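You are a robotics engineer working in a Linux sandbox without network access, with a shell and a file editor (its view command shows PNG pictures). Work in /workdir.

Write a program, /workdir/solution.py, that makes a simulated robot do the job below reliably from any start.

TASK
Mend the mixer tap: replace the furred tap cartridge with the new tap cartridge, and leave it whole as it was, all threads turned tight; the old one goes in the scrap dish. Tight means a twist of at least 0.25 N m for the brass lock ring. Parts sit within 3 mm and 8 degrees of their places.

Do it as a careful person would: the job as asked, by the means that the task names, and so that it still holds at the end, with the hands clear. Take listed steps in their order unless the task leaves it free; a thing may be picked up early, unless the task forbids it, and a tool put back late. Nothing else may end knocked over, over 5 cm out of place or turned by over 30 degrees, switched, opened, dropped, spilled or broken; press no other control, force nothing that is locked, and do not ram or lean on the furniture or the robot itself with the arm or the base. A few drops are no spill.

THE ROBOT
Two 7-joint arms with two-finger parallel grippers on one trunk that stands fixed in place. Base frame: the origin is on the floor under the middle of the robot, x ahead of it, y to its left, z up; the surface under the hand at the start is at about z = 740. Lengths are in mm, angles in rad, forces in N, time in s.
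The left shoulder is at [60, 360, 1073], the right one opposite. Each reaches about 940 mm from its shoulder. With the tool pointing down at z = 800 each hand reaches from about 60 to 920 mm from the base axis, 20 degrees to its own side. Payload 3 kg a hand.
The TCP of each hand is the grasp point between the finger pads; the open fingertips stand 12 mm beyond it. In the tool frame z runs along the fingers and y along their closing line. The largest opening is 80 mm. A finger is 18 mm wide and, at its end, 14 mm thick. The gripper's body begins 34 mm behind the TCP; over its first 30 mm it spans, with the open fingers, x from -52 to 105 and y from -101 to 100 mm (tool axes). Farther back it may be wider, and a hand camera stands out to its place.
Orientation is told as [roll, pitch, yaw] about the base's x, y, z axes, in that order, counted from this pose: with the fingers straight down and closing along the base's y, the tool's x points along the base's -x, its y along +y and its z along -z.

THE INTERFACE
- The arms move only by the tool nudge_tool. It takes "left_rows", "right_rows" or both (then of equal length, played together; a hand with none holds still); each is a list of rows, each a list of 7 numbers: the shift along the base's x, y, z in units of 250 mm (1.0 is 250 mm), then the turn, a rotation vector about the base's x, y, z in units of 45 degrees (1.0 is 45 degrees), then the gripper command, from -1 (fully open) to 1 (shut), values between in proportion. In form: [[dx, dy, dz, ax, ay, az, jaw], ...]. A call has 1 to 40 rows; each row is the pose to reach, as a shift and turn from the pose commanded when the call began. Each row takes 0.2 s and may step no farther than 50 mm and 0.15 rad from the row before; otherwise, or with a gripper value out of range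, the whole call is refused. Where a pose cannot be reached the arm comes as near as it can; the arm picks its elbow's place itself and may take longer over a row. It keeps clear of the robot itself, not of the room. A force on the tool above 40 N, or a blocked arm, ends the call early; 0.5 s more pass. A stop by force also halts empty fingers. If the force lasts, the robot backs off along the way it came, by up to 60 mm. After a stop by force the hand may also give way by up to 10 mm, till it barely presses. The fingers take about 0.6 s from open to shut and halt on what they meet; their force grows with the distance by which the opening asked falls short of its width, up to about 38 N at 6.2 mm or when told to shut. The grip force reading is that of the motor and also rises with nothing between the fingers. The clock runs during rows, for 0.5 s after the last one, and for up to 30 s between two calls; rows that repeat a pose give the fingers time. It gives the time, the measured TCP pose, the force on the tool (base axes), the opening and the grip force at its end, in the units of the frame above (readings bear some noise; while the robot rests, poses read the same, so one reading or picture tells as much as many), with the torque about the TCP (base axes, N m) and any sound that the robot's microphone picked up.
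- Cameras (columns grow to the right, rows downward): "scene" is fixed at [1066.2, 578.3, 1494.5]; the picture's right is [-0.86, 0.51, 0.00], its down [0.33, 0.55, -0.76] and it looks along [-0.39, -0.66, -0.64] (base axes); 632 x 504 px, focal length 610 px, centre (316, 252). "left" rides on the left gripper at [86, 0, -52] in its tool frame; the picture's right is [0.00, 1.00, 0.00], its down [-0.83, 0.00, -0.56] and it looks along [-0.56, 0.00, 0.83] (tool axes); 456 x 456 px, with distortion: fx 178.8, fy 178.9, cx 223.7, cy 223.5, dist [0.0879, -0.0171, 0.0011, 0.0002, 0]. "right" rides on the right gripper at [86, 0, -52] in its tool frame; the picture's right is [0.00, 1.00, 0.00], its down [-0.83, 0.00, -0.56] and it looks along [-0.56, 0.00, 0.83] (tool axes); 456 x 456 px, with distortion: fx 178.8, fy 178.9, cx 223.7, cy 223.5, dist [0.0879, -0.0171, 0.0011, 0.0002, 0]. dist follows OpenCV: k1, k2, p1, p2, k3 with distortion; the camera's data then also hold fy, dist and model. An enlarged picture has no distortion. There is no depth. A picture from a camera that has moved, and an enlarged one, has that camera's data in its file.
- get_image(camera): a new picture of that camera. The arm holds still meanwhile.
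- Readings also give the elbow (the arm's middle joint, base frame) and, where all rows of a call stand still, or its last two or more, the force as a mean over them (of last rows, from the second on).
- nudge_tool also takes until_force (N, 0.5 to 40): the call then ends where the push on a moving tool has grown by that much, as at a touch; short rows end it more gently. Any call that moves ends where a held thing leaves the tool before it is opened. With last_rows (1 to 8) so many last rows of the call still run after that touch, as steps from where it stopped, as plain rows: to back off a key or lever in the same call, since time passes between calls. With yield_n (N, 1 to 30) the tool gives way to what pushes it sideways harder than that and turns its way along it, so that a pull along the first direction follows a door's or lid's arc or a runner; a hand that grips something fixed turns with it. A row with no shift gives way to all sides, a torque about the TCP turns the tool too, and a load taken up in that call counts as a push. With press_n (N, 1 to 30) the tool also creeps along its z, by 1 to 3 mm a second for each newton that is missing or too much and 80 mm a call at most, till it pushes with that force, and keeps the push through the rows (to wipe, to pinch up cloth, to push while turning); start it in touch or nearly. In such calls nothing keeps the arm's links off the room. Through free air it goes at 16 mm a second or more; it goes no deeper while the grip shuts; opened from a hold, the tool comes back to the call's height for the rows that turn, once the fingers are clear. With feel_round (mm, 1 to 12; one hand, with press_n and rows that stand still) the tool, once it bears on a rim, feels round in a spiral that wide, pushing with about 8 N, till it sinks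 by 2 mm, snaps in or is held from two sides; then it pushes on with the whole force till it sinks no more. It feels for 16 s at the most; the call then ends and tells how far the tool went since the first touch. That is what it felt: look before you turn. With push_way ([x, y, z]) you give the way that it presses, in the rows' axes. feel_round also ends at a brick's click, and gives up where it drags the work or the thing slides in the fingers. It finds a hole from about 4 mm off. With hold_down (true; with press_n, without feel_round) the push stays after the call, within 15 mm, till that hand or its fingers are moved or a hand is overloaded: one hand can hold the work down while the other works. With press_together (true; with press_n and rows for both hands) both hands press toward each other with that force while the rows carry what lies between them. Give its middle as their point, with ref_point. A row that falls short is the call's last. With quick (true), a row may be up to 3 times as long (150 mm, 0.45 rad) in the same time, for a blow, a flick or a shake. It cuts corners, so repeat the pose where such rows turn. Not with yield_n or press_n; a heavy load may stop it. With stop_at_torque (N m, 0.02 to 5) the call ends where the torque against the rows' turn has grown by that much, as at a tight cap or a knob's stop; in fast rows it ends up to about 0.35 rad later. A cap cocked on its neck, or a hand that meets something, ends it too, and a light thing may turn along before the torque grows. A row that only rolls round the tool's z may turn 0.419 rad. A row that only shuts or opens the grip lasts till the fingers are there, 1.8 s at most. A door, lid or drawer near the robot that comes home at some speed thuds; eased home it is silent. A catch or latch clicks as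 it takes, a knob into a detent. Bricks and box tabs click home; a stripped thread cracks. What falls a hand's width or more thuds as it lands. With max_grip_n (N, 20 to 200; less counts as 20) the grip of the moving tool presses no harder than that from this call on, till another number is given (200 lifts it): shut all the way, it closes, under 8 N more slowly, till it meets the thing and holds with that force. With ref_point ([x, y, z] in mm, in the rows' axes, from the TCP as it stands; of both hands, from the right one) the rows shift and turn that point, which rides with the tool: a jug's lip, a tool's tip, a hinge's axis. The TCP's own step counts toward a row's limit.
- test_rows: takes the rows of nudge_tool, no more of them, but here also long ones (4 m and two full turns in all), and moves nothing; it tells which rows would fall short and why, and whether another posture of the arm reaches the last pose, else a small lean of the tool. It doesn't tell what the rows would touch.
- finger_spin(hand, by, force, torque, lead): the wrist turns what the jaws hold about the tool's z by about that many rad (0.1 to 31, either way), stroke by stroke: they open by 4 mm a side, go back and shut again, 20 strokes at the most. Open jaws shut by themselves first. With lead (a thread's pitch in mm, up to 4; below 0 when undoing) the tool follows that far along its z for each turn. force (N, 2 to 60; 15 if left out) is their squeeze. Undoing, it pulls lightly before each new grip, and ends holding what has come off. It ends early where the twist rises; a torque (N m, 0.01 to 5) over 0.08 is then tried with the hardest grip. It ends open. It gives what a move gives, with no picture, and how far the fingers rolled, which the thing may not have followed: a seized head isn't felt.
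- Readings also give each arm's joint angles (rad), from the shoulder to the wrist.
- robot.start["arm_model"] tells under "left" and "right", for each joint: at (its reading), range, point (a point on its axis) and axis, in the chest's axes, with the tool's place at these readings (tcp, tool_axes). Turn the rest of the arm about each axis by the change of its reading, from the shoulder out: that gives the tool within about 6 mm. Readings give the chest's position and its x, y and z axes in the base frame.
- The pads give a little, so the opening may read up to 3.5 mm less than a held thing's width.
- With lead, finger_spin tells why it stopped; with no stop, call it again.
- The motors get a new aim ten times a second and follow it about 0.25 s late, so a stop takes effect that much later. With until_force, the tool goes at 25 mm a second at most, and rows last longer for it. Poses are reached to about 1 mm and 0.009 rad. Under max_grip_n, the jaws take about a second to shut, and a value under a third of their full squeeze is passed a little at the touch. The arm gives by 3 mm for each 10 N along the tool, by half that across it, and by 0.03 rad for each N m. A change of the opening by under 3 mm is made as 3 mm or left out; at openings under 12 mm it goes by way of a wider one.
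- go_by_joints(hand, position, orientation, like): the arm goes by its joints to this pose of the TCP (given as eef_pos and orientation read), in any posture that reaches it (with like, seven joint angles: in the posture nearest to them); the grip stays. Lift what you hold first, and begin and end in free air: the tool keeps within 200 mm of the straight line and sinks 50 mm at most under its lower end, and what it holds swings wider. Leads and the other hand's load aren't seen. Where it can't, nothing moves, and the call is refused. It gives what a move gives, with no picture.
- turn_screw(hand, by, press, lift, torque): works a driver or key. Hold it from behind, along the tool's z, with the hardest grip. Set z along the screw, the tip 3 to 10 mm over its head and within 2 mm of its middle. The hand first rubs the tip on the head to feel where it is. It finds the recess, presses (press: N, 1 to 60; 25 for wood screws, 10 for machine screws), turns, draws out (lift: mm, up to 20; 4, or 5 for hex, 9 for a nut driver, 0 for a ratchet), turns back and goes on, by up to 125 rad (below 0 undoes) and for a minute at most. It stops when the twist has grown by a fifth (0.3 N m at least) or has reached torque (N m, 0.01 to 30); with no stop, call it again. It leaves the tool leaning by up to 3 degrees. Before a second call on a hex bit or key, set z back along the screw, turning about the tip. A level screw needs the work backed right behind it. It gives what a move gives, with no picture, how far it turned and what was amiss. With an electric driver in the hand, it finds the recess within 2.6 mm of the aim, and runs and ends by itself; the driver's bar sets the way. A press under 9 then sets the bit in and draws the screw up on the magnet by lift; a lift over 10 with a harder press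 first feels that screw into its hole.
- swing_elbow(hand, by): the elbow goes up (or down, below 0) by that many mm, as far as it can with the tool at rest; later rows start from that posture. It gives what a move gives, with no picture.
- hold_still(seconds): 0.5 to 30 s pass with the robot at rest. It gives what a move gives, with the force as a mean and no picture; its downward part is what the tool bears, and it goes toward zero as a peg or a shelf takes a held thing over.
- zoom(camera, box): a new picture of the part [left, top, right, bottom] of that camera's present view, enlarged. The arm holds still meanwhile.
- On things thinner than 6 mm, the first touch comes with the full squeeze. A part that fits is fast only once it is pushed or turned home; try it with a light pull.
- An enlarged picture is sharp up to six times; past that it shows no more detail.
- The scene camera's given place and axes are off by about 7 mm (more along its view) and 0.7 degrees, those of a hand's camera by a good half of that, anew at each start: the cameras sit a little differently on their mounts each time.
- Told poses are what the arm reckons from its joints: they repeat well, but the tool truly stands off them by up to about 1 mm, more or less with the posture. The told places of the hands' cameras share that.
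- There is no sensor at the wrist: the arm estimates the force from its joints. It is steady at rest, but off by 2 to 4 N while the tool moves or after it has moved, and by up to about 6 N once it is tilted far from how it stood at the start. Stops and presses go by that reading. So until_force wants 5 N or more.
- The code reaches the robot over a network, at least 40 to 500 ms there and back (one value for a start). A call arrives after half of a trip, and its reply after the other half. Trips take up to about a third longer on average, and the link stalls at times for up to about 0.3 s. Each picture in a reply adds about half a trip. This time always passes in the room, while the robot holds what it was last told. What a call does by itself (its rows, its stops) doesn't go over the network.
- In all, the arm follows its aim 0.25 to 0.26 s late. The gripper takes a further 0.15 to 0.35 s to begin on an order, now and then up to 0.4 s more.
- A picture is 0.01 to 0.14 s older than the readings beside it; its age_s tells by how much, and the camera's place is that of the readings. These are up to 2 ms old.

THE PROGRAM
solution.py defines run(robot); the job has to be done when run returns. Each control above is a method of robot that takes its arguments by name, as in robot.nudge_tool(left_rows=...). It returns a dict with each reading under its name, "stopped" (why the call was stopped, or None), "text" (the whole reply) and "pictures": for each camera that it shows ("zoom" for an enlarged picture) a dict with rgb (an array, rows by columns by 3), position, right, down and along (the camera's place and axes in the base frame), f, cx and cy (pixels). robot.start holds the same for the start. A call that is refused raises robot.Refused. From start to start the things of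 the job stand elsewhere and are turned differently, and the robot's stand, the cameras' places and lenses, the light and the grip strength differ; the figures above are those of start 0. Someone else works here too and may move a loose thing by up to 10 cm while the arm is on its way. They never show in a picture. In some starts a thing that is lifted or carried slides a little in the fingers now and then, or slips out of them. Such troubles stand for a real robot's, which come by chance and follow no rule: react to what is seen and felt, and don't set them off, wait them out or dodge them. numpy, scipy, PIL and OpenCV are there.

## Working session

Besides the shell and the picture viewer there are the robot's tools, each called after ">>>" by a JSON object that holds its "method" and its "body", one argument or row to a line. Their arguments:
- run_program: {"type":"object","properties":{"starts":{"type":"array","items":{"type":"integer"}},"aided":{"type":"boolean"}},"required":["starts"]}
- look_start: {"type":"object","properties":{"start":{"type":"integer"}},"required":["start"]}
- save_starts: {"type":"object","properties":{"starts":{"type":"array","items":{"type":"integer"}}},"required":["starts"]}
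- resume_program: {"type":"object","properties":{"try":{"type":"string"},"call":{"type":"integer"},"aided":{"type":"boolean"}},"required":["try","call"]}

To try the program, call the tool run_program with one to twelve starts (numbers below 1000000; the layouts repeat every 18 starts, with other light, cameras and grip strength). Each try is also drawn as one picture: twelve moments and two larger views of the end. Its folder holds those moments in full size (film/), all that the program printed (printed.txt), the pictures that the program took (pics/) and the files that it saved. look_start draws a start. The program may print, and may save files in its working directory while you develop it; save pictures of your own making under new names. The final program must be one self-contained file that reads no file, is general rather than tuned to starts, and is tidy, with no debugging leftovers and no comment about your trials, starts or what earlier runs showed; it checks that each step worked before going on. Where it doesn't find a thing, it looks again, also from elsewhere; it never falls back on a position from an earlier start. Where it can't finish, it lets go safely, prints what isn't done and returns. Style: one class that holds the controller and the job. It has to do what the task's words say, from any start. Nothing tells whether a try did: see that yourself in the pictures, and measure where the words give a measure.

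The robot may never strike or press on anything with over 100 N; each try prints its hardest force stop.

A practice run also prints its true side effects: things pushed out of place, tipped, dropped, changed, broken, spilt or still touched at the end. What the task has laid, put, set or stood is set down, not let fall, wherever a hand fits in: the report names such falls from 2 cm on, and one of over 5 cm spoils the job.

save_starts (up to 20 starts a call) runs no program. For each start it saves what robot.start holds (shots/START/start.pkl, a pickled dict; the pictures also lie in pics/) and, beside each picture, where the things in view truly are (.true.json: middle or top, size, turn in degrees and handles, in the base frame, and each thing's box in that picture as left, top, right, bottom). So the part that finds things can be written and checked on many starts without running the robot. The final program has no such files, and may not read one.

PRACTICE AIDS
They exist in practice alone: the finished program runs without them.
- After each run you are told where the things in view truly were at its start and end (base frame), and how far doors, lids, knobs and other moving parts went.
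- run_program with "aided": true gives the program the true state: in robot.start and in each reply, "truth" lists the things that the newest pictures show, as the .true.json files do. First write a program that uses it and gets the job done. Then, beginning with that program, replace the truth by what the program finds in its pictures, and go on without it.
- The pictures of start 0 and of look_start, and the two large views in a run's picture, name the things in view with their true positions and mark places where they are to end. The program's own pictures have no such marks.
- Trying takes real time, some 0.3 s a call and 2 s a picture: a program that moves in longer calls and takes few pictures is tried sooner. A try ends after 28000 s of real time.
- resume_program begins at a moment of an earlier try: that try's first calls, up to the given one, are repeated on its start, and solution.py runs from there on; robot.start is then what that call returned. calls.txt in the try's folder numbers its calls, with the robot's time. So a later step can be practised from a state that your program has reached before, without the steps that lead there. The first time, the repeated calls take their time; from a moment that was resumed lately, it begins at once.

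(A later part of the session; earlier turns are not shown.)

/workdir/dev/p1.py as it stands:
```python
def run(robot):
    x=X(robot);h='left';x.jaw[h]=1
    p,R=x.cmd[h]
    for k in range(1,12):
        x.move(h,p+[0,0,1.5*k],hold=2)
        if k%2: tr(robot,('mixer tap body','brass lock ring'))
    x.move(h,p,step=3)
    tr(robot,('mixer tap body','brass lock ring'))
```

```bash
cd /workdir && wc -l p1.py p2.py && cat p1.py
```

```text
  394 p1.py
 1024 p2.py
 1418 total
"""Mends a mixer tap: strips it, swaps the cartridge and builds it up again. Lengths in mm, angles in rad."""
from collections import namedtuple
from itertools import product

import cv2
import numpy as np
from scipy.ndimage import map_coordinates
from scipy.optimize import least_squares, minimize
from scipy.spatial.transform import Rotation

HANDS = ("left", "right")
UP = np.array([0.0, 0.0, 1.0])
COMPASS = np.arange(-np.pi, np.pi, np.pi / 8)
TOOL_DOWN = Rotation.from_matrix(np.diag([-1.0, 1.0, -1.0]))
TABLE_Z, MAT_Z, CARRY_Z, HIGH_Z = 740.0, 752.0, 965.0, 1080.0
MEETING_POINT = np.array([520.0, 0.0, 1180.0])
ATTEMPTS = 12

# Where a thing is: the middle of its foot and its attitude.
Place = namedtuple("Place", "foot turn")
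# A picture without distortion: the camera's place, its axes as columns, focal length and centre.
View = namedtuple("View", "rgb eye axes f centre")
# How a thing looks. outside, bore: (height, radius) profiles of a turned body; rims: its sharp circles as
# (height, radius[, y]); boxes: (x from, x to, y from, y to, z from, z to); lines: further edges as runs of points.
Shape = namedtuple("Shape", "outside bore rims boxes lines", defaults=((),) * 5)
# How a part is handled. layer: how many others lie under it on the tap; seat: the height of its foot there;
# hold: that of the grip over its foot; width: what the shut fingers read; opening: that with which they come.
Part = namedtuple("Part", "layer seat height hold width opening")
# Where the TCP goes to grip a part, with which yaw and opening, and what the shut fingers may read there.
Grip = namedtuple("Grip", "point yaw opening widths")
# How a thing is looked for: its colour if that is its own, its middle and radius, the yaw after which it looks
# the same again, the least score of its edges, and the attitudes (turns about z, x, y) that a fall may leave it in.
Looks = namedtuple("Looks", "colour middle radius period score tumbles", defaults=[()])


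def rounded_rim(half_x, half_y, corner, height):
    """The straight runs of a level rectangle with rounded corners."""
    return ([[(side * half_x, y, height) for y in (corner - half_y, half_y - corner)] for side in (-1, 1)]
            + [[(x, side * half_y, height) for x in (corner - half_x, half_x - corner)] for side in (-1, 1)])


def on_leaflet(y, way):
    """The point of the leaflet, which leans back from its foot, that lies so far along it and up it."""
    return -way * np.sin(LEAFLET_LEAN), y, way * np.cos(LEAFLET_LEAN)


LEAFLET_HALF, LEAFLET_LENGTH, LEAFLET_LEAN = 210.0, 306.0, np.pi / 6
# Its side edges and the printed frames of its lower half as (y, way up, y, way up).
LEAFLET_LINES = [(-210, 0, -210, 143), (210, 0, 210, 143), (-201, 143, 201, 143), (-101, 11, -101, 200),
                 (0, 143, 0, 200), (101, 143, 101, 200), (51, 11, 51, 143), (102, 16, 102, 121),
                 (191, 16, 191, 121), (102, 16, 191, 16), (102, 121, 191, 121)]
CARTRIDGE = Shape(outside=[(0, 12.4), (29.5, 12.4), (29.6, 8.8), (43.6, 8.8)],
                  rims=[(0, 12.4), (29.5, 12.4), (29.6, 8.8), (43.6, 8.6)],
                  boxes=[(-3.9, 3.9, -3.9, 3.9, 43.6, 60.6), (-2.8, 2.8, 12, 14.5, 3, 23.5),
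                         (-2.8, 2.8, -14.5, -12, 3, 23.5)])
SHAPES = {
    "mat": Shape(boxes=[(-140, 140, -230, 230, 0, 12)]),
    "tray": Shape(lines=rounded_rim(150, 115, 30, 28) + rounded_rim(143, 108, 25, 28)),
    "leaflet": Shape(lines=[[on_leaflet(*line[:2]), on_leaflet(*line[2:])] for line in LEAFLET_LINES]),
    "dish": Shape(lines=rounded_rim(50, 50, 10, 21) + rounded_rim(47, 47, 8, 22)),
    "tap": Shape(outside=[(30, 23.3), (110, 23.3)], boxes=[(-60, 60, -70, 70, 0, 30)]),
    "seat": Shape(outside=[(80, 23.3), (110.6, 23.3), (110.7, 17), (123, 17)],
                  bore=[(97, 13), (121.6, 13), (123, 14.1)],
                  rims=[(110.6, 23.2), (123, 17), (123, 14.1), (121.6, 13)]),
    "lever": Shape(outside=[(0, 21.1), (20.2, 21.1), (25, 16)],
                   rims=[(0, 21.1), (20.2, 21), (25, 16), (25.2, 2.5, 4), (25.2, 2.5, -4)],
                   lines=[[(20, side * 10.7, 24.5), (72, side * 8, 31)] for side in (-1, 1)]),
    "dome": Shape(outside=[(0, 23.5), (14, 23.4), (18, 23), (21, 22), (24, 20.4), (26, 17.2), (27.4, 13)],
                  bore=[(0, 21.5), (20, 21), (24.3, 17), (24.4, 10.4), (27.5, 10.4)],
                  rims=[(0, 23.5), (0, 21.5), (27.4, 10.4), (24.4, 10.4)]),
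    "ring": Shape(outside=[(0, 20.3), (16, 20.3), (17, 19.5)], bore=[(0, 17), (13, 17), (13.1, 10.2), (17, 10.2)],
                  rims=[(0, 20.3), (0, 17), (17, 19.5), (17, 10.2)]),
    "old cartridge": CARTRIDGE,
    "new cartridge": CARTRIDGE,
}
PARTS = {
    "lever": Part(3, 894.0, 25.0, 13.5, 42.3, 60.0),
    "dome": Part(2, 863.0, 27.0, 13.5, 46.9, 64.0),
    "ring": Part(1, 865.0, 17.0, 13.5, 40.0, 56.0),
    "old cartridge": Part(0, 849.0, 62.0, 44.0, 16.8, 42.0),
    "new cartridge": Part(0, 849.0, 62.0, 44.0, 16.8, 42.0),
}
# The room that each thing takes up, as boxes.
BULK = {
    "mat": [(-140, 140, -230, 230, 0, 12)],
    "tray": [(-150, 150, -115, 115, 0, 30), (-125, 125, -102, 102, 0, 60), (-90, 90, -75, 75, 0, 118)],
    "leaflet": [(-193, on_leaflet(0, way - 17)[0], -LEAFLET_HALF, LEAFLET_HALF, 0, on_leaflet(0, way)[2])
                for way in np.linspace(17, LEAFLET_LENGTH, 18)],
    "dish": [(-51, -45, -51, 51, 0, 23), (45, 51, -51, 51, 0, 23), (-51, 51, -51, -45, 0, 23),
             (-51, 51, 45, 51, 0, 23)],
    "tap": [(-61, 61, -71, 71, 0, 31), (-24, 24, -24, 24, 0, 160), (0, 116, -14, 14, 0, 123)],
    "working room": [(-27, 120, -27, 27, 0, 175)],
    "lever": [(-22, 22, -22, 22, 0, 26), (0, 76, -12, 12, 18, 32)],
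    "dome": [(-24, 24, -24, 24, 0, 28)],
    "ring": [(-21, 21, -21, 21, 0, 17)],
    "old cartridge": [(-13, 13, -15, 15, 0, 62)],
    "new cartridge": [(-13, 13, -15, 15, 0, 62)],
}
TAP_TOP = [(-26, 26, -26, 26, 105, 172), (0, 80, -14, 14, 158, 177)]
LYING = [(roll, 0, np.pi / 2) for roll in (-0.7, 0.0, 0.7)]
LOOKS = {
    "mat": Looks("green", (0, 0, 12), 270.0, np.pi, 0.17),
    "tray": Looks("teal", (0, 0, 60), 190.0, np.pi, 0.10),
    "dish": Looks("red", (0, 0, 12), 70.0, np.pi / 2, 0.13),
    "tap": Looks("wood", (0, 0, 30), 92.0, np.pi, 0.11),
    "lever": Looks(None, (19, 0, 17), 53.0, 2 * np.pi, 0.115,
                   [(0, np.pi, -0.08), (0, np.pi / 2, 0.18), (0, -np.pi / 2, 0.18)]),
    "dome": Looks(None, (0, 0, 14), 28.0, 0.0, 0.085, [(0, np.pi, 0)]),
    "ring": Looks(None, (0, 0, 9), 26.0, 0.0, 0.15, [(0, np.pi, 0), (0, 0, np.pi / 2)]),
    "old cartridge": Looks(None, (0, 0, 24), 36.0, np.pi, 0.105, LYING),
    "new cartridge": Looks("deep blue", (0, 0, 24), 36.0, np.pi, 0.105, LYING),
}
THREAD_PITCH, DOT_GAP, DOT_Z, FINGERTIP = 1.5, 8.0, 919.2, 12.0
# Points on the gripper's body and on the wrist, in the tool's frame.
HAND_BODY = (list(product(np.linspace(-32, 32, 5), np.linspace(-101, 101, 15), [-31.0]))
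             + list(product(np.linspace(-52, 105, 12), (-24, -8, 8, 24), [-31.0]))
             + list(product((-60, 0, 60), (-60, 0, 60), (-130, -180, -230))))
MAP_CORNER, MAP_STEP, MAP_CELLS = np.array([200.0, -800.0]), 2.0, (500, 800)
EDGE_DIRECTIONS, SHADOW_WEIGHT, FINGERTIP_SLOPE = 16, 0.33, 0.24


# ---------------------------------------------------------------------- geometry

def spin(angle):
    """The turn about the vertical."""
    return Rotation.from_rotvec(UP * angle)


def wrap(angle, period=2 * np.pi):
    """The angle nearest to zero among those a whole number of periods away."""
    return (angle + period / 2) % period - period / 2


def yaw_of(turn):
    """The part of a turn that goes about the vertical."""
    _, _, z, w = turn.as_quat()
    return wrap(2 * np.arctan2(z, w))


def heading(vector):
    return np.arctan2(vector[1], vector[0])


def is_upright(place):
    return place.turn.apply(UP)[2] > 0.7


def unit(vector):
    return vector / np.linalg.norm(vector)


def local(points, place):
    """Points as seen from a place."""
    return place.turn.inv().apply(points - place.foot)


def corners(box, place):
    return place.foot + place.turn.apply(list(product(box[0:2], box[2:4], box[4:6])))


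def cells(points):
    """The cells of a height map over which points lie."""
    index = np.round((points[..., :2] - MAP_CORNER) / MAP_STEP)
    return np.clip(index, 0, np.subtract(MAP_CELLS, 1)).astype(np.int32)


def height_map(things, margin):
    """A map of how high these things, given by name and place, stand when widened by a margin."""
    heights = np.full(MAP_CELLS, TABLE_Z, np.float32)
    boxes = [corners(box, place) for name, place in things.items() for box in BULK[name]]
    for box in sorted(boxes, key=lambda box: box[:, 2].max()):
        cv2.fillConvexPoly(heights, cv2.convexHull(cells(box)[:, ::-1].copy()), box[:, 2].max())
    size = 2 * round(abs(margin) / MAP_STEP) + 1
    spread = cv2.dilate if margin > 0 else cv2.erode
    return spread(heights, cv2.getStructuringElement(cv2.MORPH_ELLIPSE, (size, size)))


def heights_at(skyline, points):
    index = cells(points)
    return skyline[index[..., 0], index[..., 1]]


def hand_fits(skyline, path, turn, opening):
    """Whether fingers, gripper body and wrist stay above a height map at a point, or all along a row of points."""
    fingers = [(x, side * (opening / 2 + y), FINGERTIP) for x, side, y in product((-9, 9), (-1, 1), (0, 14))]
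    points = path[..., None, :] + (turn * TOOL_DOWN).apply(fingers + HAND_BODY)
    return bool(np.all(points[..., 2] > heights_at(skyline, points)))


def is_inside(shape, points):
    x, y, z = np.moveaxis(points, -1, 0)
    inside = np.zeros(x.shape, bool)
    if shape.outside:
        radius = np.hypot(x, y)
        inside = radius < np.interp(z, *np.transpose(shape.outside), left=0, right=0) - 0.2
        if shape.bore:
            inside &= radius > np.interp(z, *np.transpose(shape.bore), left=-1, right=-1) + 0.2
    for x0, x1, y0, y1, z0, z1 in shape.boxes:
        inside |= (x0 < x) & (x < x1) & (y0 < y) & (y < y1) & (z0 < z) & (z < z1)
    return inside


def edge_runs(shape, eye):
    """The edges and the silhouette of a shape as runs of points, for an eye in the shape's frame."""
    runs = [np.array(line, float) for line in shape.lines]
    angles = np.linspace(0, 2 * np.pi, 73)
    for height, radius, *offset in shape.rims:
        runs.append(np.c_[radius * np.cos(angles), radius * np.sin(angles) + sum(offset), np.full(73, height)])
    for x0, x1, y0, y1, z0, z1 in shape.boxes:
        corners = [(x0, y0), (x1, y0), (x1, y1), (x0, y1), (x0, y0)]
        runs += [np.array([(*one, z), (*other, z)]) for z in (z0, z1) for one, other in zip(corners, corners[1:])]
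        runs += [np.array([(x, y, z0), (x, y, z1)]) for x, y in corners[:4]]
    for low, high in zip(shape.outside, shape.outside[1:]):
        heights, radii = np.array([low, high], float).T
        cosine = (radii[0] + np.diff(radii) / np.diff(heights) * (eye[2] - heights[0])) / np.hypot(*eye[:2])
        if abs(cosine[0]) < 1:
            for angle in np.arctan2(eye[1], eye[0]) + np.array([-1, 1]) * np.arccos(cosine):
                runs.append(np.c_[radii * np.cos(angle), radii * np.sin(angle), heights])
    return runs


def visible_edges(model, eye, place, spacing):
    """Middles and spans of short edge pieces that an eye sees of a model, a list of (shape, height) at a place."""
    eye = local(eye, place)
    middles, spans = [], []
    for shape, height in model:
        for run in edge_runs(shape, eye - UP * height):
            length = np.r_[0, np.cumsum(np.linalg.norm(np.diff(run, axis=0), axis=1))]
            steps = np.linspace(0, length[-1], int(np.ceil(length[-1] / spacing)) + 1)
            points = np.transpose([np.interp(steps, length, column) for column in run.T]) + UP * height
            middles.append((points[1:] + points[:-1]) / 2)
            spans.append(np.diff(points, axis=0))
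    middles, spans = np.concatenate(middles), np.concatenate(spans)
    sight = (eye - middles) / np.linalg.norm(eye - middles, axis=1, keepdims=True)
    rays = middles[:, None] + sight[:, None] * np.geomspace(0.8, 120, 40)[:, None]
    hidden = np.any([is_inside(shape, rays - UP * height).any(axis=1) for shape, height in model], axis=0)
    return place.turn.apply(middles[~hidden]), place.turn.apply(spans[~hidden])


# ---------------------------------------------------------------------- pictures

def view_of(picture, mount_error=(0, 0, 0, 0, 0, 0)):
    """A picture with its camera's data, corrected by a shift and a turn in the camera's own axes."""
    axes = np.transpose([picture["right"], picture["down"], picture["along"]])
    return View(np.ascontiguousarray(picture["rgb"], np.uint8), picture["position"] + axes @ mount_error[:3],
                axes @ Rotation.from_rotvec(mount_error[3:]).as_matrix(), picture["f"],
                np.array([picture["cx"], picture["cy"]]))


def pixels(view, points):
    seen = (points - view.eye) @ view.axes
    return view.centre + view.f * seen[..., :2] / np.maximum(seen[..., 2:], 1.0)


def on_level(view, pixel, height):
    """The point at a height that a pixel shows."""
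    ray = view.axes @ np.r_[(pixel - view.centre) / view.f, 1.0]
    return view.eye + ray * (height - view.eye[2]) / min(ray[2], -0.01)


def shades(rgb):
    """A picture smoothed and on a logarithmic scale, where light of another strength only adds a constant."""
    return np.log(cv2.GaussianBlur(rgb.astype(np.float32), (0, 0), 1.0) + 8)


def blobs(mask):
    """Centres and areas in pixels of the patches of a mask, the largest first."""
    mask = cv2.morphologyEx(mask.astype(np.uint8), cv2.MORPH_OPEN, np.ones((3, 3)))
    found = []
    for contour in cv2.findContours(mask, cv2.RETR_EXTERNAL, cv2.CHAIN_APPROX_NONE)[0]:
        moments = cv2.moments(cv2.convexHull(contour))
        if moments["m00"] > 8:
            found.append((np.array([moments["m10"], moments["m01"]]) / moments["m00"], moments["m00"]))
    return sorted(found, key=lambda patch: -patch[1])


def patches(view, colour, level=0.0):
    """The patches of a colour; level asks for a deeper tint."""
    red, green, blue = np.moveaxis(shades(view.rgb), -1, 0)
    tint = {"red": np.minimum(red - green - 0.3, (red - green) / 2 - (green - blue)),
            "blue": np.minimum(blue - red - 0.3, blue - green - 0.1),
            "deep blue": np.minimum(blue - red - 0.55, blue - green - 0.28),
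            "green": np.minimum(green - red - 0.15, green - blue + 0.1),
            "teal": np.minimum(green - red - 0.45, blue - red - 0.4),
            "wood": np.minimum(red - green - 0.15, green - blue - 0.3)}[colour]
    return blobs(tint > level)


def changes(before, view, boxes):
    """The patches in which a view differs from an earlier one from the same spot, except within some boxes."""
    marks = np.float32(before.centre + before.f * np.array(list(product((-0.5, 0.5), (-0.8, 0.0)))))
    shifted = np.float32([pixels(view, on_level(before, mark, MAT_Z)) for mark in marks])
    old = shades(cv2.warpPerspective(before.rgb, cv2.getPerspectiveTransform(marks, shifted), view.rgb.shape[:2],
                                     borderMode=cv2.BORDER_REPLICATE))
    new = shades(view.rgb)
    new -= np.median(new - old, axis=(0, 1))
    change = new - np.clip(new, cv2.erode(old, None), cv2.dilate(old, None))
    excess = np.max([np.ptp(change, axis=2), change.max(axis=2), -SHADOW_WEIGHT * change.min(axis=2)], axis=0)
    excess = cv2.morphologyEx(excess, cv2.MORPH_CLOSE, np.ones((5, 5)))
    excess[int(view.centre[1] + FINGERTIP_SLOPE * view.f):] = 0
    for box in boxes:
        cv2.fillConvexPoly(excess, cv2.convexHull(np.int32(np.clip(pixels(view, box).round(), -1e4, 1e4))), 0)
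    return blobs(excess > 0.17)


def lever_dots(view, height):
    """The pixels of the red and the blue dot on the lever's top, or None."""
    best, least = None, 1.0
    for level in (0.0, 0.2, 0.4):
        for (red, red_area), (blue, blue_area) in product(patches(view, "red", level), patches(view, "blue", level)):
            gap = np.linalg.norm(on_level(view, red, height) - on_level(view, blue, height))
            size = np.sqrt(red_area * blue_area) / (0.24 * np.sum((red - blue) ** 2) + 1)
            misfit = np.abs(np.log([(gap / DOT_GAP) ** 2 + 1e-6, red_area / blue_area, size])).sum()
            if misfit < least:
                best, least = np.array([red, blue]), misfit
    return best


def edge_maps(view, blur):
    """For each direction, how clearly an edge with that normal passes through each pixel."""
    image = cv2.GaussianBlur(np.sqrt(view.rgb.astype(np.float32) + 10), (0, 0), 1.2)
    dx, dy = cv2.Sobel(image, -1, 1, 0), cv2.Sobel(image, -1, 0, 1)
    xx, xy, yy = (dx * dx).sum(axis=2), (dx * dy).sum(axis=2), (dy * dy).sum(axis=2)
    strength = np.sqrt(xx + yy)
    ridge = np.maximum(strength - cv2.GaussianBlur(strength, (0, 0), 2.5), 0)
    ridge /= ridge + 0.15 * strength + 0.6 * np.median(strength) + 0.02
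    normal = np.arctan2(2 * xy, xx - yy) / 2
    return np.array([cv2.GaussianBlur(ridge * np.cos(normal - step * np.pi / EDGE_DIRECTIONS) ** 24, (0, 0), blur)
                     for step in range(EDGE_DIRECTIONS)], np.float32)


def edge_score(view, maps, feet, middles, spans, strict=False):
    """How well edge pieces lie on a picture's edges, for each of several feet from which they are counted.

    The strict score is a geometric mean, which stays low unless the pieces are borne out all round."""
    at = pixels(view, feet[:, None] + middles)
    along = pixels(view, feet.mean(axis=0) + middles + spans) - pixels(view, feet.mean(axis=0) + middles)
    direction = np.round(np.arctan2(along[:, 0], -along[:, 1]) / np.pi * EDGE_DIRECTIONS) % EDGE_DIRECTIONS
    values = map_coordinates(maps, [np.broadcast_to(direction, at.shape[:-1]), at[..., 1], at[..., 0]], order=1)
    weights = np.linalg.norm(along, axis=1)
    weights /= weights.sum() + 1e-6
    return np.exp(np.log(values + 0.03) @ weights) - 0.03 if strict else values @ weights


def match(view, model, guesses, reach, free_yaw=True):
    """Slides a model, level and within a reach, from each guessed place onto a picture: the best (score, place)."""
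    pixel = np.linalg.norm(guesses[0].foot - view.eye) / view.f
    step = max(reach / 18, 2.5 * pixel)
    coarse, fine = edge_maps(view, 0.6 * step / pixel), edge_maps(view, 1.0)
    line = step * np.arange(-int(reach / step), int(reach / step) + 1)
    grid = np.array(list(product(line, line, [0.0])))
    starts = []
    for guess in guesses:
        edges = visible_edges(model, view.eye, guess, 12 * pixel)
        scores = edge_score(view, coarse, guess.foot + grid, *edges, strict=True)
        for _ in range(3):
            best = grid[scores.argmax()]
            starts.append((scores.max(), Place(guess.foot + best, guess.turn)))
            scores[np.linalg.norm(grid - best, axis=1) < 2.5 * step] = -1
    fits = [settle(view, fine, model, settle(view, coarse, model, start, step, free_yaw)[1], 1.5 * pixel, free_yaw)
            for _, start in sorted(starts, key=lambda start: -start[0])[:6]]
    return max(fits, key=lambda fit: fit[0])


def settle(view, maps, model, place, step, free_yaw):
    """Climbs from a place to the nearest one at which a model lies best on the edges: (strict score, place)."""
    middles, spans = visible_edges(model, view.eye, place, 6 * np.linalg.norm(place.foot - view.eye) / view.f)
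    per_mm = free_yaw / np.linalg.norm(middles[:, :2], axis=1).mean()

    def score(change, strict=False):
        turn, foot = spin(change[2] * per_mm), place.foot + [[*change[:2], 0]]
        return edge_score(view, maps, foot, turn.apply(middles), turn.apply(spans), strict)[0]

    best = minimize(lambda change: -score(change), np.zeros(3), method="Nelder-Mead",
                    options=dict(initial_simplex=np.eye(4, 3, -1) * step, xatol=step / 15, fatol=1.0)).x
    return score(best, strict=True), Place(place.foot + [*best[:2], 0], spin(best[2] * per_mm) * place.turn)


def fit_mount(pictures, dots, top):
    """The camera error and the tap's place that best explain the lever's dots in several pictures, and the misfit."""
    def misfits(values):
        error, middle, yaw = values[:6], values[6:9], values[9]
        points = middle + np.outer([-0.5, 0.5], spin(yaw).apply([0, DOT_GAP, 0]))
        rows = []
        for picture, seen in zip(pictures, dots):
            view = view_of(picture, error)
            red, blue = (pixels(view, points) - seen) * np.linalg.norm(middle - view.eye) / view.f
            rows += [(red + blue) / 0.3, (blue - red) / 0.05]
        return np.r_[np.ravel(rows), error / [4, 4, 6, 0.007, 0.007, 0.007], (middle[2] - DOT_Z) / 0.7]

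    red, blue = (on_level(view_of(pictures[0]), dot, DOT_Z) for dot in dots[0])
    yaw = np.arctan2(red[0] - blue[0], blue[1] - red[1])
    fit = least_squares(misfits, np.r_[np.zeros(6), top, yaw], x_scale="jac")
    return np.sqrt(np.mean(fit.fun ** 2)), fit.x[:6], Place(np.r_[fit.x[6:8], MAT_Z], spin(fit.x[9]))
```

```bash
cd /workdir && sed -n 1,420p p2.py
```

```text
class TapMender:
    """The controller of both arms and the job that it does."""

    def __init__(self, robot):
        self.robot = robot
        self.now = robot.start
        self.opening = {hand: 80.0 for hand in HANDS}
        self.aim = {hand: (self.tcp(hand), self.turn(hand)) for hand in HANDS}
        self.places = {}
        self.fitted = ["old cartridge", "ring", "dome", "lever"]
        self.held = {hand: None for hand in HANDS}
        self.surveys = {hand: [] for hand in HANDS}
        self.strays = []
        self.shoves = {name: 0 for name in PARTS}
        self.lens = {hand: robot.start["pictures"][hand] for hand in HANDS}
        self.mount = {hand: self.mount_of(hand) for hand in HANDS}
        self.mount_error = {hand: np.zeros(6) for hand in HANDS}
        model = robot.start["arm_model"]
        chest = np.array(robot.start["chest position"])
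        self.shoulder = {hand: chest + model[hand]["point"][0] for hand in HANDS}
        self.roll_sign = {hand: -np.sign(np.dot(model[hand]["axis"][6], model[hand]["tool_axes"][2]))
                          for hand in HANDS}
        self.roll_range = {hand: np.sort(self.roll_sign[hand] * np.array(model[hand]["range"][6]))
                           for hand in HANDS}
        joints = np.array(model["left"]["point"])
        self.upper_arm = np.linalg.norm(joints[3] - joints[0])
        self.forearm = np.linalg.norm(joints[4] - joints[3])
        to_tcp = np.array(model["left"]["tcp"]) - joints[4]
        self.wrist_length = np.dot(to_tcp, model["left"]["tool_axes"][2])
        self.wrist_offset = np.sqrt(to_tcp @ to_tcp - self.wrist_length ** 2)

    # ------------------------------------------------------------------ readings

    def tcp(self, hand):
        return np.array(self.now[hand + "_eef_pos"], float)

    def turn(self, hand):
        return Rotation.from_euler("xyz", self.now[hand + "_orientation"])

    def width(self, hand):
        return self.now[hand + "_gripper_width"]

    def bearing(self, hand, point):
        """The direction in which the arm has to stretch toward a point."""
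        return heading(point - self.shoulder[hand])

    def yaw(self, hand):
        """The hand's turn about the vertical, counted on through whole turns by the last joint."""
        rough = self.bearing(hand, self.tcp(hand)) + self.roll_sign[hand] * self.now[hand + "_joint angles"][6]
        return rough + wrap(yaw_of(self.turn(hand)) - rough)

    def mount_of(self, hand):
        """The place and the axes of a hand's camera in the frame of that hand."""
        view = view_of(self.lens[hand])
        back = self.turn(hand).inv().as_matrix()
        return back @ (view.eye - self.tcp(hand)), back @ view.axes

    # ------------------------------------------------------------------ reach and clearance

    def wrist(self, hand, point, lean=0.0):
        """Where the wrist is with the TCP at a point and the fingers leaning outward."""
        angle = self.bearing(hand, point)
        out = np.array([np.cos(angle), np.sin(angle), 0.0])
        along = out * np.sin(lean) - UP * np.cos(lean)
        return point - self.wrist_length * along - self.wrist_offset * (out * np.cos(lean) + UP * np.sin(lean))

    def slack(self, hand, point, lean=0.0):
        """How much farther the arm could comfortably stretch."""
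        stretch = np.linalg.norm(self.wrist(hand, point, lean) - self.shoulder[hand])
        return self.upper_arm + self.forearm - 10.0 - stretch

    def lean(self, hand, point):
        """The least outward lean of the fingers with which the hand reaches a point."""
        for lean in np.arange(0.0, 0.6, 0.01):
            if self.slack(hand, point, lean) >= 0:
                angle = self.bearing(hand, point)
                return Rotation.from_rotvec(lean * np.array([np.sin(angle), -np.cos(angle), 0.0]))
        raise RuntimeError(f"the {hand} hand cannot reach {np.round(point)}")

    def yaw_range(self, hand, point, margin=0.35):
        return self.bearing(hand, point) + self.roll_range[hand] + [margin, -margin]

    def usable_yaw(self, hand, point, yaw, period=2 * np.pi):
        """The yaw nearest to straight ahead that equals the given one and that the wrist allows, or None."""
        low, high = self.yaw_range(hand, point, 0.2)
        options = [option for option in wrap(yaw, period) + period * np.arange(-2, 3) if low <= option <= high]
        return min(options, key=abs) if options else None

    def forearm_clearance(self, hand, point):
        """Distance from the forearm, which bulges toward the robot's middle, to the leaflet's top edge."""
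        if "leaflet" not in self.places:
            return np.inf
        shoulder, wrist = self.shoulder[hand], self.wrist(hand, point)
        span = min(np.linalg.norm(wrist - shoulder), self.upper_arm + self.forearm - 1.0)
        along = unit(wrist - shoulder)
        ahead = (span ** 2 + self.upper_arm ** 2 - self.forearm ** 2) / (2 * span)
        elbow = shoulder + along * ahead + unit(UP - along * along[2]) * np.sqrt(self.upper_arm ** 2 - ahead ** 2)
        inward = unit(np.cross(along, UP)) * np.sign(shoulder[1])
        forearm = np.concatenate([np.linspace(elbow, wrist, 20) + inward * bulge for bulge in (0, 45, 90)])
        points = local(forearm, self.places["leaflet"]) - on_leaflet(0, LEAFLET_LENGTH)
        points[:, 1] = np.maximum(np.abs(points[:, 1]) - LEAFLET_HALF, 0)
        return np.linalg.norm(points, axis=1).min()

    def skyline(self, ignore, margin):
        return height_map({name: place for name, place in self.places.items() if name != ignore}, margin)

    def ground(self, point):
        """The height of the surface on which something would rest at a point."""
        for name, (half_x, half_y, height) in (("dish", (47, 47, 4)), ("tap", (60, 70, 30)), ("mat", (140, 230, 12))):
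            if name in self.places and np.all(np.abs(local(point, self.places[name])[:2]) < (half_x, half_y)):
                return self.places[name].foot[2] + height
        return TABLE_Z

    def is_level(self, point):
        """Whether there is a flat patch for a part round a point."""
        return len({self.ground(point + corner) for corner in product((-27, 27), (-27, 27), [0])}) == 1

    def level_spots(self, hand):
        """The level spots that a hand reaches upright, those near the tap and clear of the leaflet first."""
        spots = []
        for offset in product(range(-90, 181, 12), range(-480, 481, 12), [0]):
            foot = self.places["tap"].foot + offset
            foot[2] = self.ground(foot)
            point = foot + UP * 13.5
            clearance = self.forearm_clearance(hand, point)
            if self.slack(hand, point) > 5 and clearance > 55 and foot[2] <= MAT_Z and self.is_level(foot):
                spots.append((np.linalg.norm(offset) + 12 * max(90 - clearance, 0), foot))
        return [foot for _, foot in sorted(spots, key=lambda spot: spot[0])]

    def free_places(self, hand, name, spots, things):
        """Yields the places among these spots and things where a hand can set a part down and fetch it again."""
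        part = PARTS[name]
        near, wide = height_map(things, 8.0), height_map(things, 14.0)
        sole = np.array([point for x0, x1, y0, y1, _, _ in BULK[name]
                         for point in product(np.linspace(x0, x1, 5), (y0, 0, y1), [0])])
        for foot, yaw in product(spots, (0, np.pi / 2, -np.pi / 2)):
            if (np.all(heights_at(wide, foot + spin(yaw).apply(sole)) <= foot[2] + 1)
                    and self.usable_yaw(hand, foot, yaw) is not None
                    and hand_fits(near, foot + UP * part.hold, spin(yaw), part.opening)):
                yield Place(foot, spin(yaw))

    def free_place(self, hand, name, shun=None):
        """The best free place for a part that leaves room for those that still have to come off the tap."""
        spots = [foot for foot in self.level_spots(hand) if shun is None or np.linalg.norm(foot - shun) > 170.0]
        others = {other: place for other, place in self.places.items() if other != name}
        others.setdefault("old cartridge", Place(others["dish"].foot + UP * 4, spin(0.0)))
        others["working room"] = others["tap"]
        for place in self.free_places(hand, name, spots, others):
            things = {**others, name: place}
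            for other in self.fitted[:0:-1] if "old cartridge" in self.fitted else []:
                things[other] = next(self.free_places(hand, other, spots, things), None)
                if things[other] is None:
                    break
            else:
                return place
        raise RuntimeError(f"there is no free place for the {name}")

    # ------------------------------------------------------------------ moving

    def nudge(self, hand, shift=(0, 0, 0), turn=(0, 0, 0), pace=40.0, swing=0.14, rest=0, **options):
        """Shifts and turns the hand from its commanded pose; returns whether something stopped it."""
        shift, turn = np.asarray(shift, float), np.asarray(turn, float)
        count = int(np.clip(np.ceil(max(np.linalg.norm(shift) / pace, np.linalg.norm(turn) / swing)), 1, 40 - rest))
        step = np.r_[shift / 250.0, turn / (np.pi / 4)] / count
        jaw = 1.0 - self.opening[hand] / 40.0
        rows = [(step * min(row, count)).tolist() + [jaw] for row in range(1, count + rest + 1)]
        self.now = self.robot.nudge_tool(**{hand + "_rows": rows}, **options)
        stopped = self.now["stopped"] is not None
        point, attitude = self.aim[hand]
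        if not stopped:
            self.aim[hand] = (point + shift, Rotation.from_rotvec(turn) * attitude)
        elif "on the row's line" in self.now["text"] and shift.any() and not turn.any():
            self.aim[hand] = (point + unit(shift) * np.dot(self.tcp(hand) - point, unit(shift)), attitude)
        else:
            self.aim[hand] = (self.tcp(hand), self.turn(hand))
        name = self.held[hand]
        if name and ("left the tool" in self.now["text"] or self.width(hand) < 3.0):
            self.held[hand] = None
            raise RuntimeError(f"the {name} slipped out of the fingers")
        return stopped

    def jaws(self, hand, opening):
        self.opening[hand] = opening
        self.nudge(hand)

    def is_at_aim(self, hand):
        """Whether the unloaded hand stands where it was sent; if not, its aim is reckoned anew from the readings."""
        point, attitude = self.aim[hand]
        if np.abs(point - self.tcp(hand)).max() < 1.6 and (attitude * self.turn(hand).inv()).magnitude() < 0.025:
            return True
        self.aim[hand] = (self.tcp(hand), self.turn(hand))
        return False

    def move(self, hand, point, turn):
        """Goes straight through free air to a pose."""
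        for _ in range(3):
            start, attitude = self.aim[hand]
            if self.nudge(hand, point - start, (turn * attitude.inv()).as_rotvec()):
                raise RuntimeError(f"the {hand} hand was stopped: {self.now['stopped']}")
            if self.is_at_aim(hand):
                return
        if np.linalg.norm(point - self.tcp(hand)) > 4.0:
            raise RuntimeError(f"the {hand} hand did not get to {np.round(point)}")

    def rise(self, hand, by, pace=25.0):
        """Goes straight up out of a contact into free air."""
        self.nudge(hand, UP * by, pace=pace)
        self.is_at_aim(hand)

    def go(self, hand, point, yaw):
        """As move, with the fingers as nearly straight down as the reach allows."""
        here, now = self.tcp(hand), self.yaw(hand)
        if abs(yaw - now) > 2.8:
            self.go(hand, (here + point) / 2, (now + yaw) / 2)
        self.move(hand, point, self.lean(hand, point) * spin(yaw))

    def gateway(self, hand, point):
        """The point higher than the leaflet, as near above the given one as an upright hand reaches."""
        gate = np.r_[point[:2], HIGH_Z]
        angle = self.bearing(hand, point)
        return gate + min(self.slack(hand, gate), 0.0) * np.array([np.cos(angle), np.sin(angle), 0.0])

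    def travel(self, hand, point, yaw):
        """Goes up, across over everything on the table, and down to a pose."""
        here = self.tcp(hand)
        if np.linalg.norm(point[:2] - here[:2]) > 25.0 or abs(yaw - self.yaw(hand)) > 0.3:
            was_high, ends_high = here[2] > HIGH_Z - 10, point[2] > HIGH_Z - 10
            if here[2] < CARRY_Z - 15:
                self.go(hand, np.r_[here[:2], CARRY_Z], self.yaw(hand))
            if was_high != ends_high:
                self.go(hand, self.gateway(hand, point if was_high else here), yaw if was_high else self.yaw(hand))
            if point[2] < CARRY_Z - 15:
                self.go(hand, np.r_[point[:2], CARRY_Z], yaw)
        self.go(hand, point, yaw)

    def berth(self, hand):
        """The point, up and back on its own side, where a hand is out of the other's way."""
        return self.shoulder[hand] * [1, 1.3, 0] + [400.0, 0.0, HIGH_Z + 30.0]

    def is_withdrawn(self, hand):
        return np.linalg.norm(self.tcp(hand) - self.berth(hand)) < 20

    def withdraw(self, hand):
        """Takes a hand to its berth, and untwists the upper arm there if it has wound itself up."""
        if not self.is_withdrawn(hand):
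            self.travel(hand, self.berth(hand), 0.0)
            if abs(self.now[hand + "_joint angles"][2]) > 0.5:
                self.now = self.robot.go_by_joints(hand=hand, position=self.now[hand + "_eef_pos"],
                                                   orientation=self.now[hand + "_orientation"],
                                                   like=self.robot.start[hand + "_joint angles"])
                self.aim[hand] = (self.tcp(hand), self.turn(hand))

    def take_turn(self, hand):
        """Clears the table for one hand."""
        self.withdraw(HANDS[hand == "left"])
        return hand

    def lower(self, hand, height, expected=None):
        """Lowers the hand to a height or to a touch; an early touch is tried again. Returns whether it touched."""
        expected = height if expected is None else expected
        for attempt in range(4):
            before = self.tcp(hand)[2]
            if not self.nudge(hand, UP * (height - self.aim[hand][0][2]), pace=3.0, until_force=6.0):
                return False
            if self.tcp(hand)[2] < expected + 1.5 or (attempt and before - self.tcp(hand)[2] < 1.5):
                break
        return True

    def roll(self, hand, angle, lead=0.0, swing=0.4, **options):
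        """Turns the hand about its own axis, following a thread of the given pitch."""
        axis = self.aim[hand][1].apply(UP)
        return self.nudge(hand, axis * lead * angle / (2 * np.pi), axis * angle, swing=swing, **options)

    # ------------------------------------------------------------------ looking

    def sight(self, hand, point):
        """The pixel at which a hand's camera shows a point, and the pixels per mm there."""
        lens, (eye, axes) = self.lens[hand], self.mount[hand]
        seen = (local(point, Place(self.tcp(hand), self.turn(hand))) - eye) @ axes - self.mount_error[hand][:3]
        depth = max(seen[2], 1.0)
        squared = min(seen[:2] @ seen[:2] / depth ** 2, 3.0)
        scale = lens["f"] * (1 + lens["dist"][0] * squared + lens["dist"][1] * squared ** 2) / depth
        return [lens["cx"], lens["cy"]] + scale * seen[:2], scale

    def is_in_sight(self, hand, point, radius):
        pixel, scale = self.sight(hand, point)
        half = len(self.lens[hand]["rgb"]) / 2
        return np.abs(pixel - half).max() + 1.5 * radius * scale < half

    def picture(self, hand, point=None, radius=0.0):
        """A picture from a hand's camera, enlarged to a radius round a point if one is given."""
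        size = len(self.lens[hand]["rgb"])
        middle, half = np.array([size, size]) // 2, size // 2
        if point is not None:
            pixel, scale = self.sight(hand, point)
            half = int(np.clip(radius * scale, size / 12, half))
            middle = np.clip(pixel, half, size - half).astype(int)
        return self.robot.zoom(camera=hand, box=np.r_[middle - half, middle + half].tolist())["pictures"]["zoom"]

    def look(self, hand, point=None, radius=0.0):
        return view_of(self.picture(hand, point, radius), self.mount_error[hand])

    def rests(self, name, middle):
        """The places that a thing may have if it rests with its middle over a point."""
        looks = LOOKS[name]
        ground = {"mat": TABLE_Z, "tray": TABLE_Z, "tap": MAT_Z}.get(name) or self.ground(middle)
        ground = min(ground, MAT_Z) if name == "dish" else ground
        outline = np.concatenate(edge_runs(SHAPES[name], np.array([500.0, 0.0, 0.0])))
        places = []
        for tumble in [(0, 0, 0), *looks.tumbles]:
            tilt = Rotation.from_euler("zxy", tumble)
            period = 2 * np.pi if tumble[2] else looks.period
            height = ground - tilt.apply(outline)[:, 2].min() * any(tumble)
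            for yaw in np.arange(-period / 2, period / 2 + 1e-6, 10.0 / looks.radius):
                turn = spin(yaw) * tilt
                places.append(Place(np.r_[(middle - turn.apply(looks.middle))[:2], height], turn))
        return places

    def recognise(self, hand, name, middle, reach):
        """Looks closely for a thing within a reach of a point; returns its place or None."""
        looks, model = LOOKS[name], [(SHAPES[name], 0)]
        view = self.look(hand, middle, max(1.2 * looks.radius + reach, 72.0))
        score, place = match(view, model, self.rests(name, middle), reach, name in PARTS or looks.period > 0)
        if name in PARTS and looks.period:
            turned = [Place(place.foot, spin(yaw) * place.turn) for yaw in np.arange(-0.24, 0.25, 0.04)]
            score, place = max((score, place), match(view, model, turned, 1.5), key=lambda fit: fit[0])
        self.note('recognise', hand, name, score, place, view)
        return place if score > looks.score else None

    def clues(self, name, view, found):
        """Where on the table the patches found in a view may show a thing, as (area in square mm, middle)."""
        clues = []
        for pixel, area in found:
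            middle = on_level(view, pixel, MAT_Z + LOOKS[name].middle[2])
            if name in PARTS:
                middle = on_level(view, pixel, self.ground(middle) + 14.0)
            if self.may_lie_at(name, middle):
                clues.append((area * ((middle - view.eye) @ view.axes[:, 2] / view.f) ** 2, middle))
        return clues

    def may_lie_at(self, name, point):
        """Whether a point is on the part of the table where a thing is worth looking for."""
        if name in ("mat", "tray"):
            return np.all(np.abs(point[:2] - [700, 0]) < [350, 750])
        x, y, _ = local(point, self.places["mat"])
        return (-190 if abs(y) < 280 else -300) < x < 400 and abs(y) < 610

    def lookouts(self, hand):
        """Points from which the hand's camera oversees the table."""
        side = np.sign(self.shoulder[hand][1])
        return [np.array([x, side * y, HIGH_Z + 20])
                for x, y in ((560, 0), (560, 220), (690, 130), (520, -170), (690, 330))]

    def part_boxes(self):
        """The corners of the boxes taken up by the parts whose places are known, and by the top of the tap."""
        boxes = [corners(box, place) for name, place in self.places.items() if name in PARTS for box in BULK[name]]
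        return boxes + [corners(box, self.places["tap"]) for box in TAP_TOP]

    def survey(self, hand):
        """Keeps pictures of the table, against which a part will show if it gets lost."""
        self.surveys[hand] = []
        for y in (30.0, 240.0):
            point = self.on_axis(HIGH_Z) + [-60.0, y * np.sign(self.shoulder[hand][1]), 0.0]
            self.travel(hand, point, 0.0)
            self.surveys[hand].append((point, self.look(hand), self.part_boxes()))

    def sightings(self, hand, name):
        """Yields views from one lookout after another, each with the patches in it that may be the thing."""
        colour = LOOKS[name].colour
        for lookout in [None] + self.lookouts(hand) if colour else []:
            if lookout is not None:
                self.travel(hand, lookout, 0.0)
            view = self.look(hand)
            yield view, patches(view, colour)
        for point, before, boxes in self.surveys[hand] if name in PARTS else []:
            self.travel(hand, point, 0.0)
            view = self.look(hand)
            yield view, changes(before, view, boxes + self.part_boxes())

    def find(self, hand, name):
        """Looks for a thing all over the table; notes and returns its place, or None."""
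        if name in PARTS:
            self.places.pop(name, None)
        for view, found in self.sightings(hand, name):
            for area, middle in self.clues(name, view, found)[:4]:
                place = self.recognise(hand, name, middle, 15.0 + 0.3 * LOOKS[name].radius)
                if place is not None:
                    self.places[name] = place
                    return place
                self.strays.append((area, middle))
        return None

    def search(self, hand, name):
        """As find, for a thing that has to be there."""
        place = self.find(hand, name)
        if place is None:
            raise RuntimeError(f"the {name} is nowhere to be seen")
        return place

    def middle(self, name):
        return self.places[name].foot + self.places[name].turn.apply(LOOKS[name].middle)

    def confirm(self, hand, name, reach=12.0):
        """Looks whether a thing is still in its place, and searches for it if not; returns where it is."""
        before = self.places[name]
        place = self.recognise(hand, name, self.middle(name), reach) or self.search(hand, name)
        if not LOOKS[name].period and is_upright(before) and is_upright(place):
            place = Place(place.foot, before.turn)
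        self.places[name] = place
        return place

    def find_leaflet(self, hand):
        """Fits the leaflet, which stands behind the mat, by its printed frames."""
        mat = self.places["mat"].foot
        guesses = [Place(mat + [-165, y, 0], spin(yaw))
                   for y, yaw in product(range(-150, 151, 30), np.arange(-0.15, 0.16, 0.05))]
        for x in (-160, -110, -60):
            self.travel(hand, mat * [1, 1, 0] + [x, 0, HIGH_Z + 20], 0.0)
```

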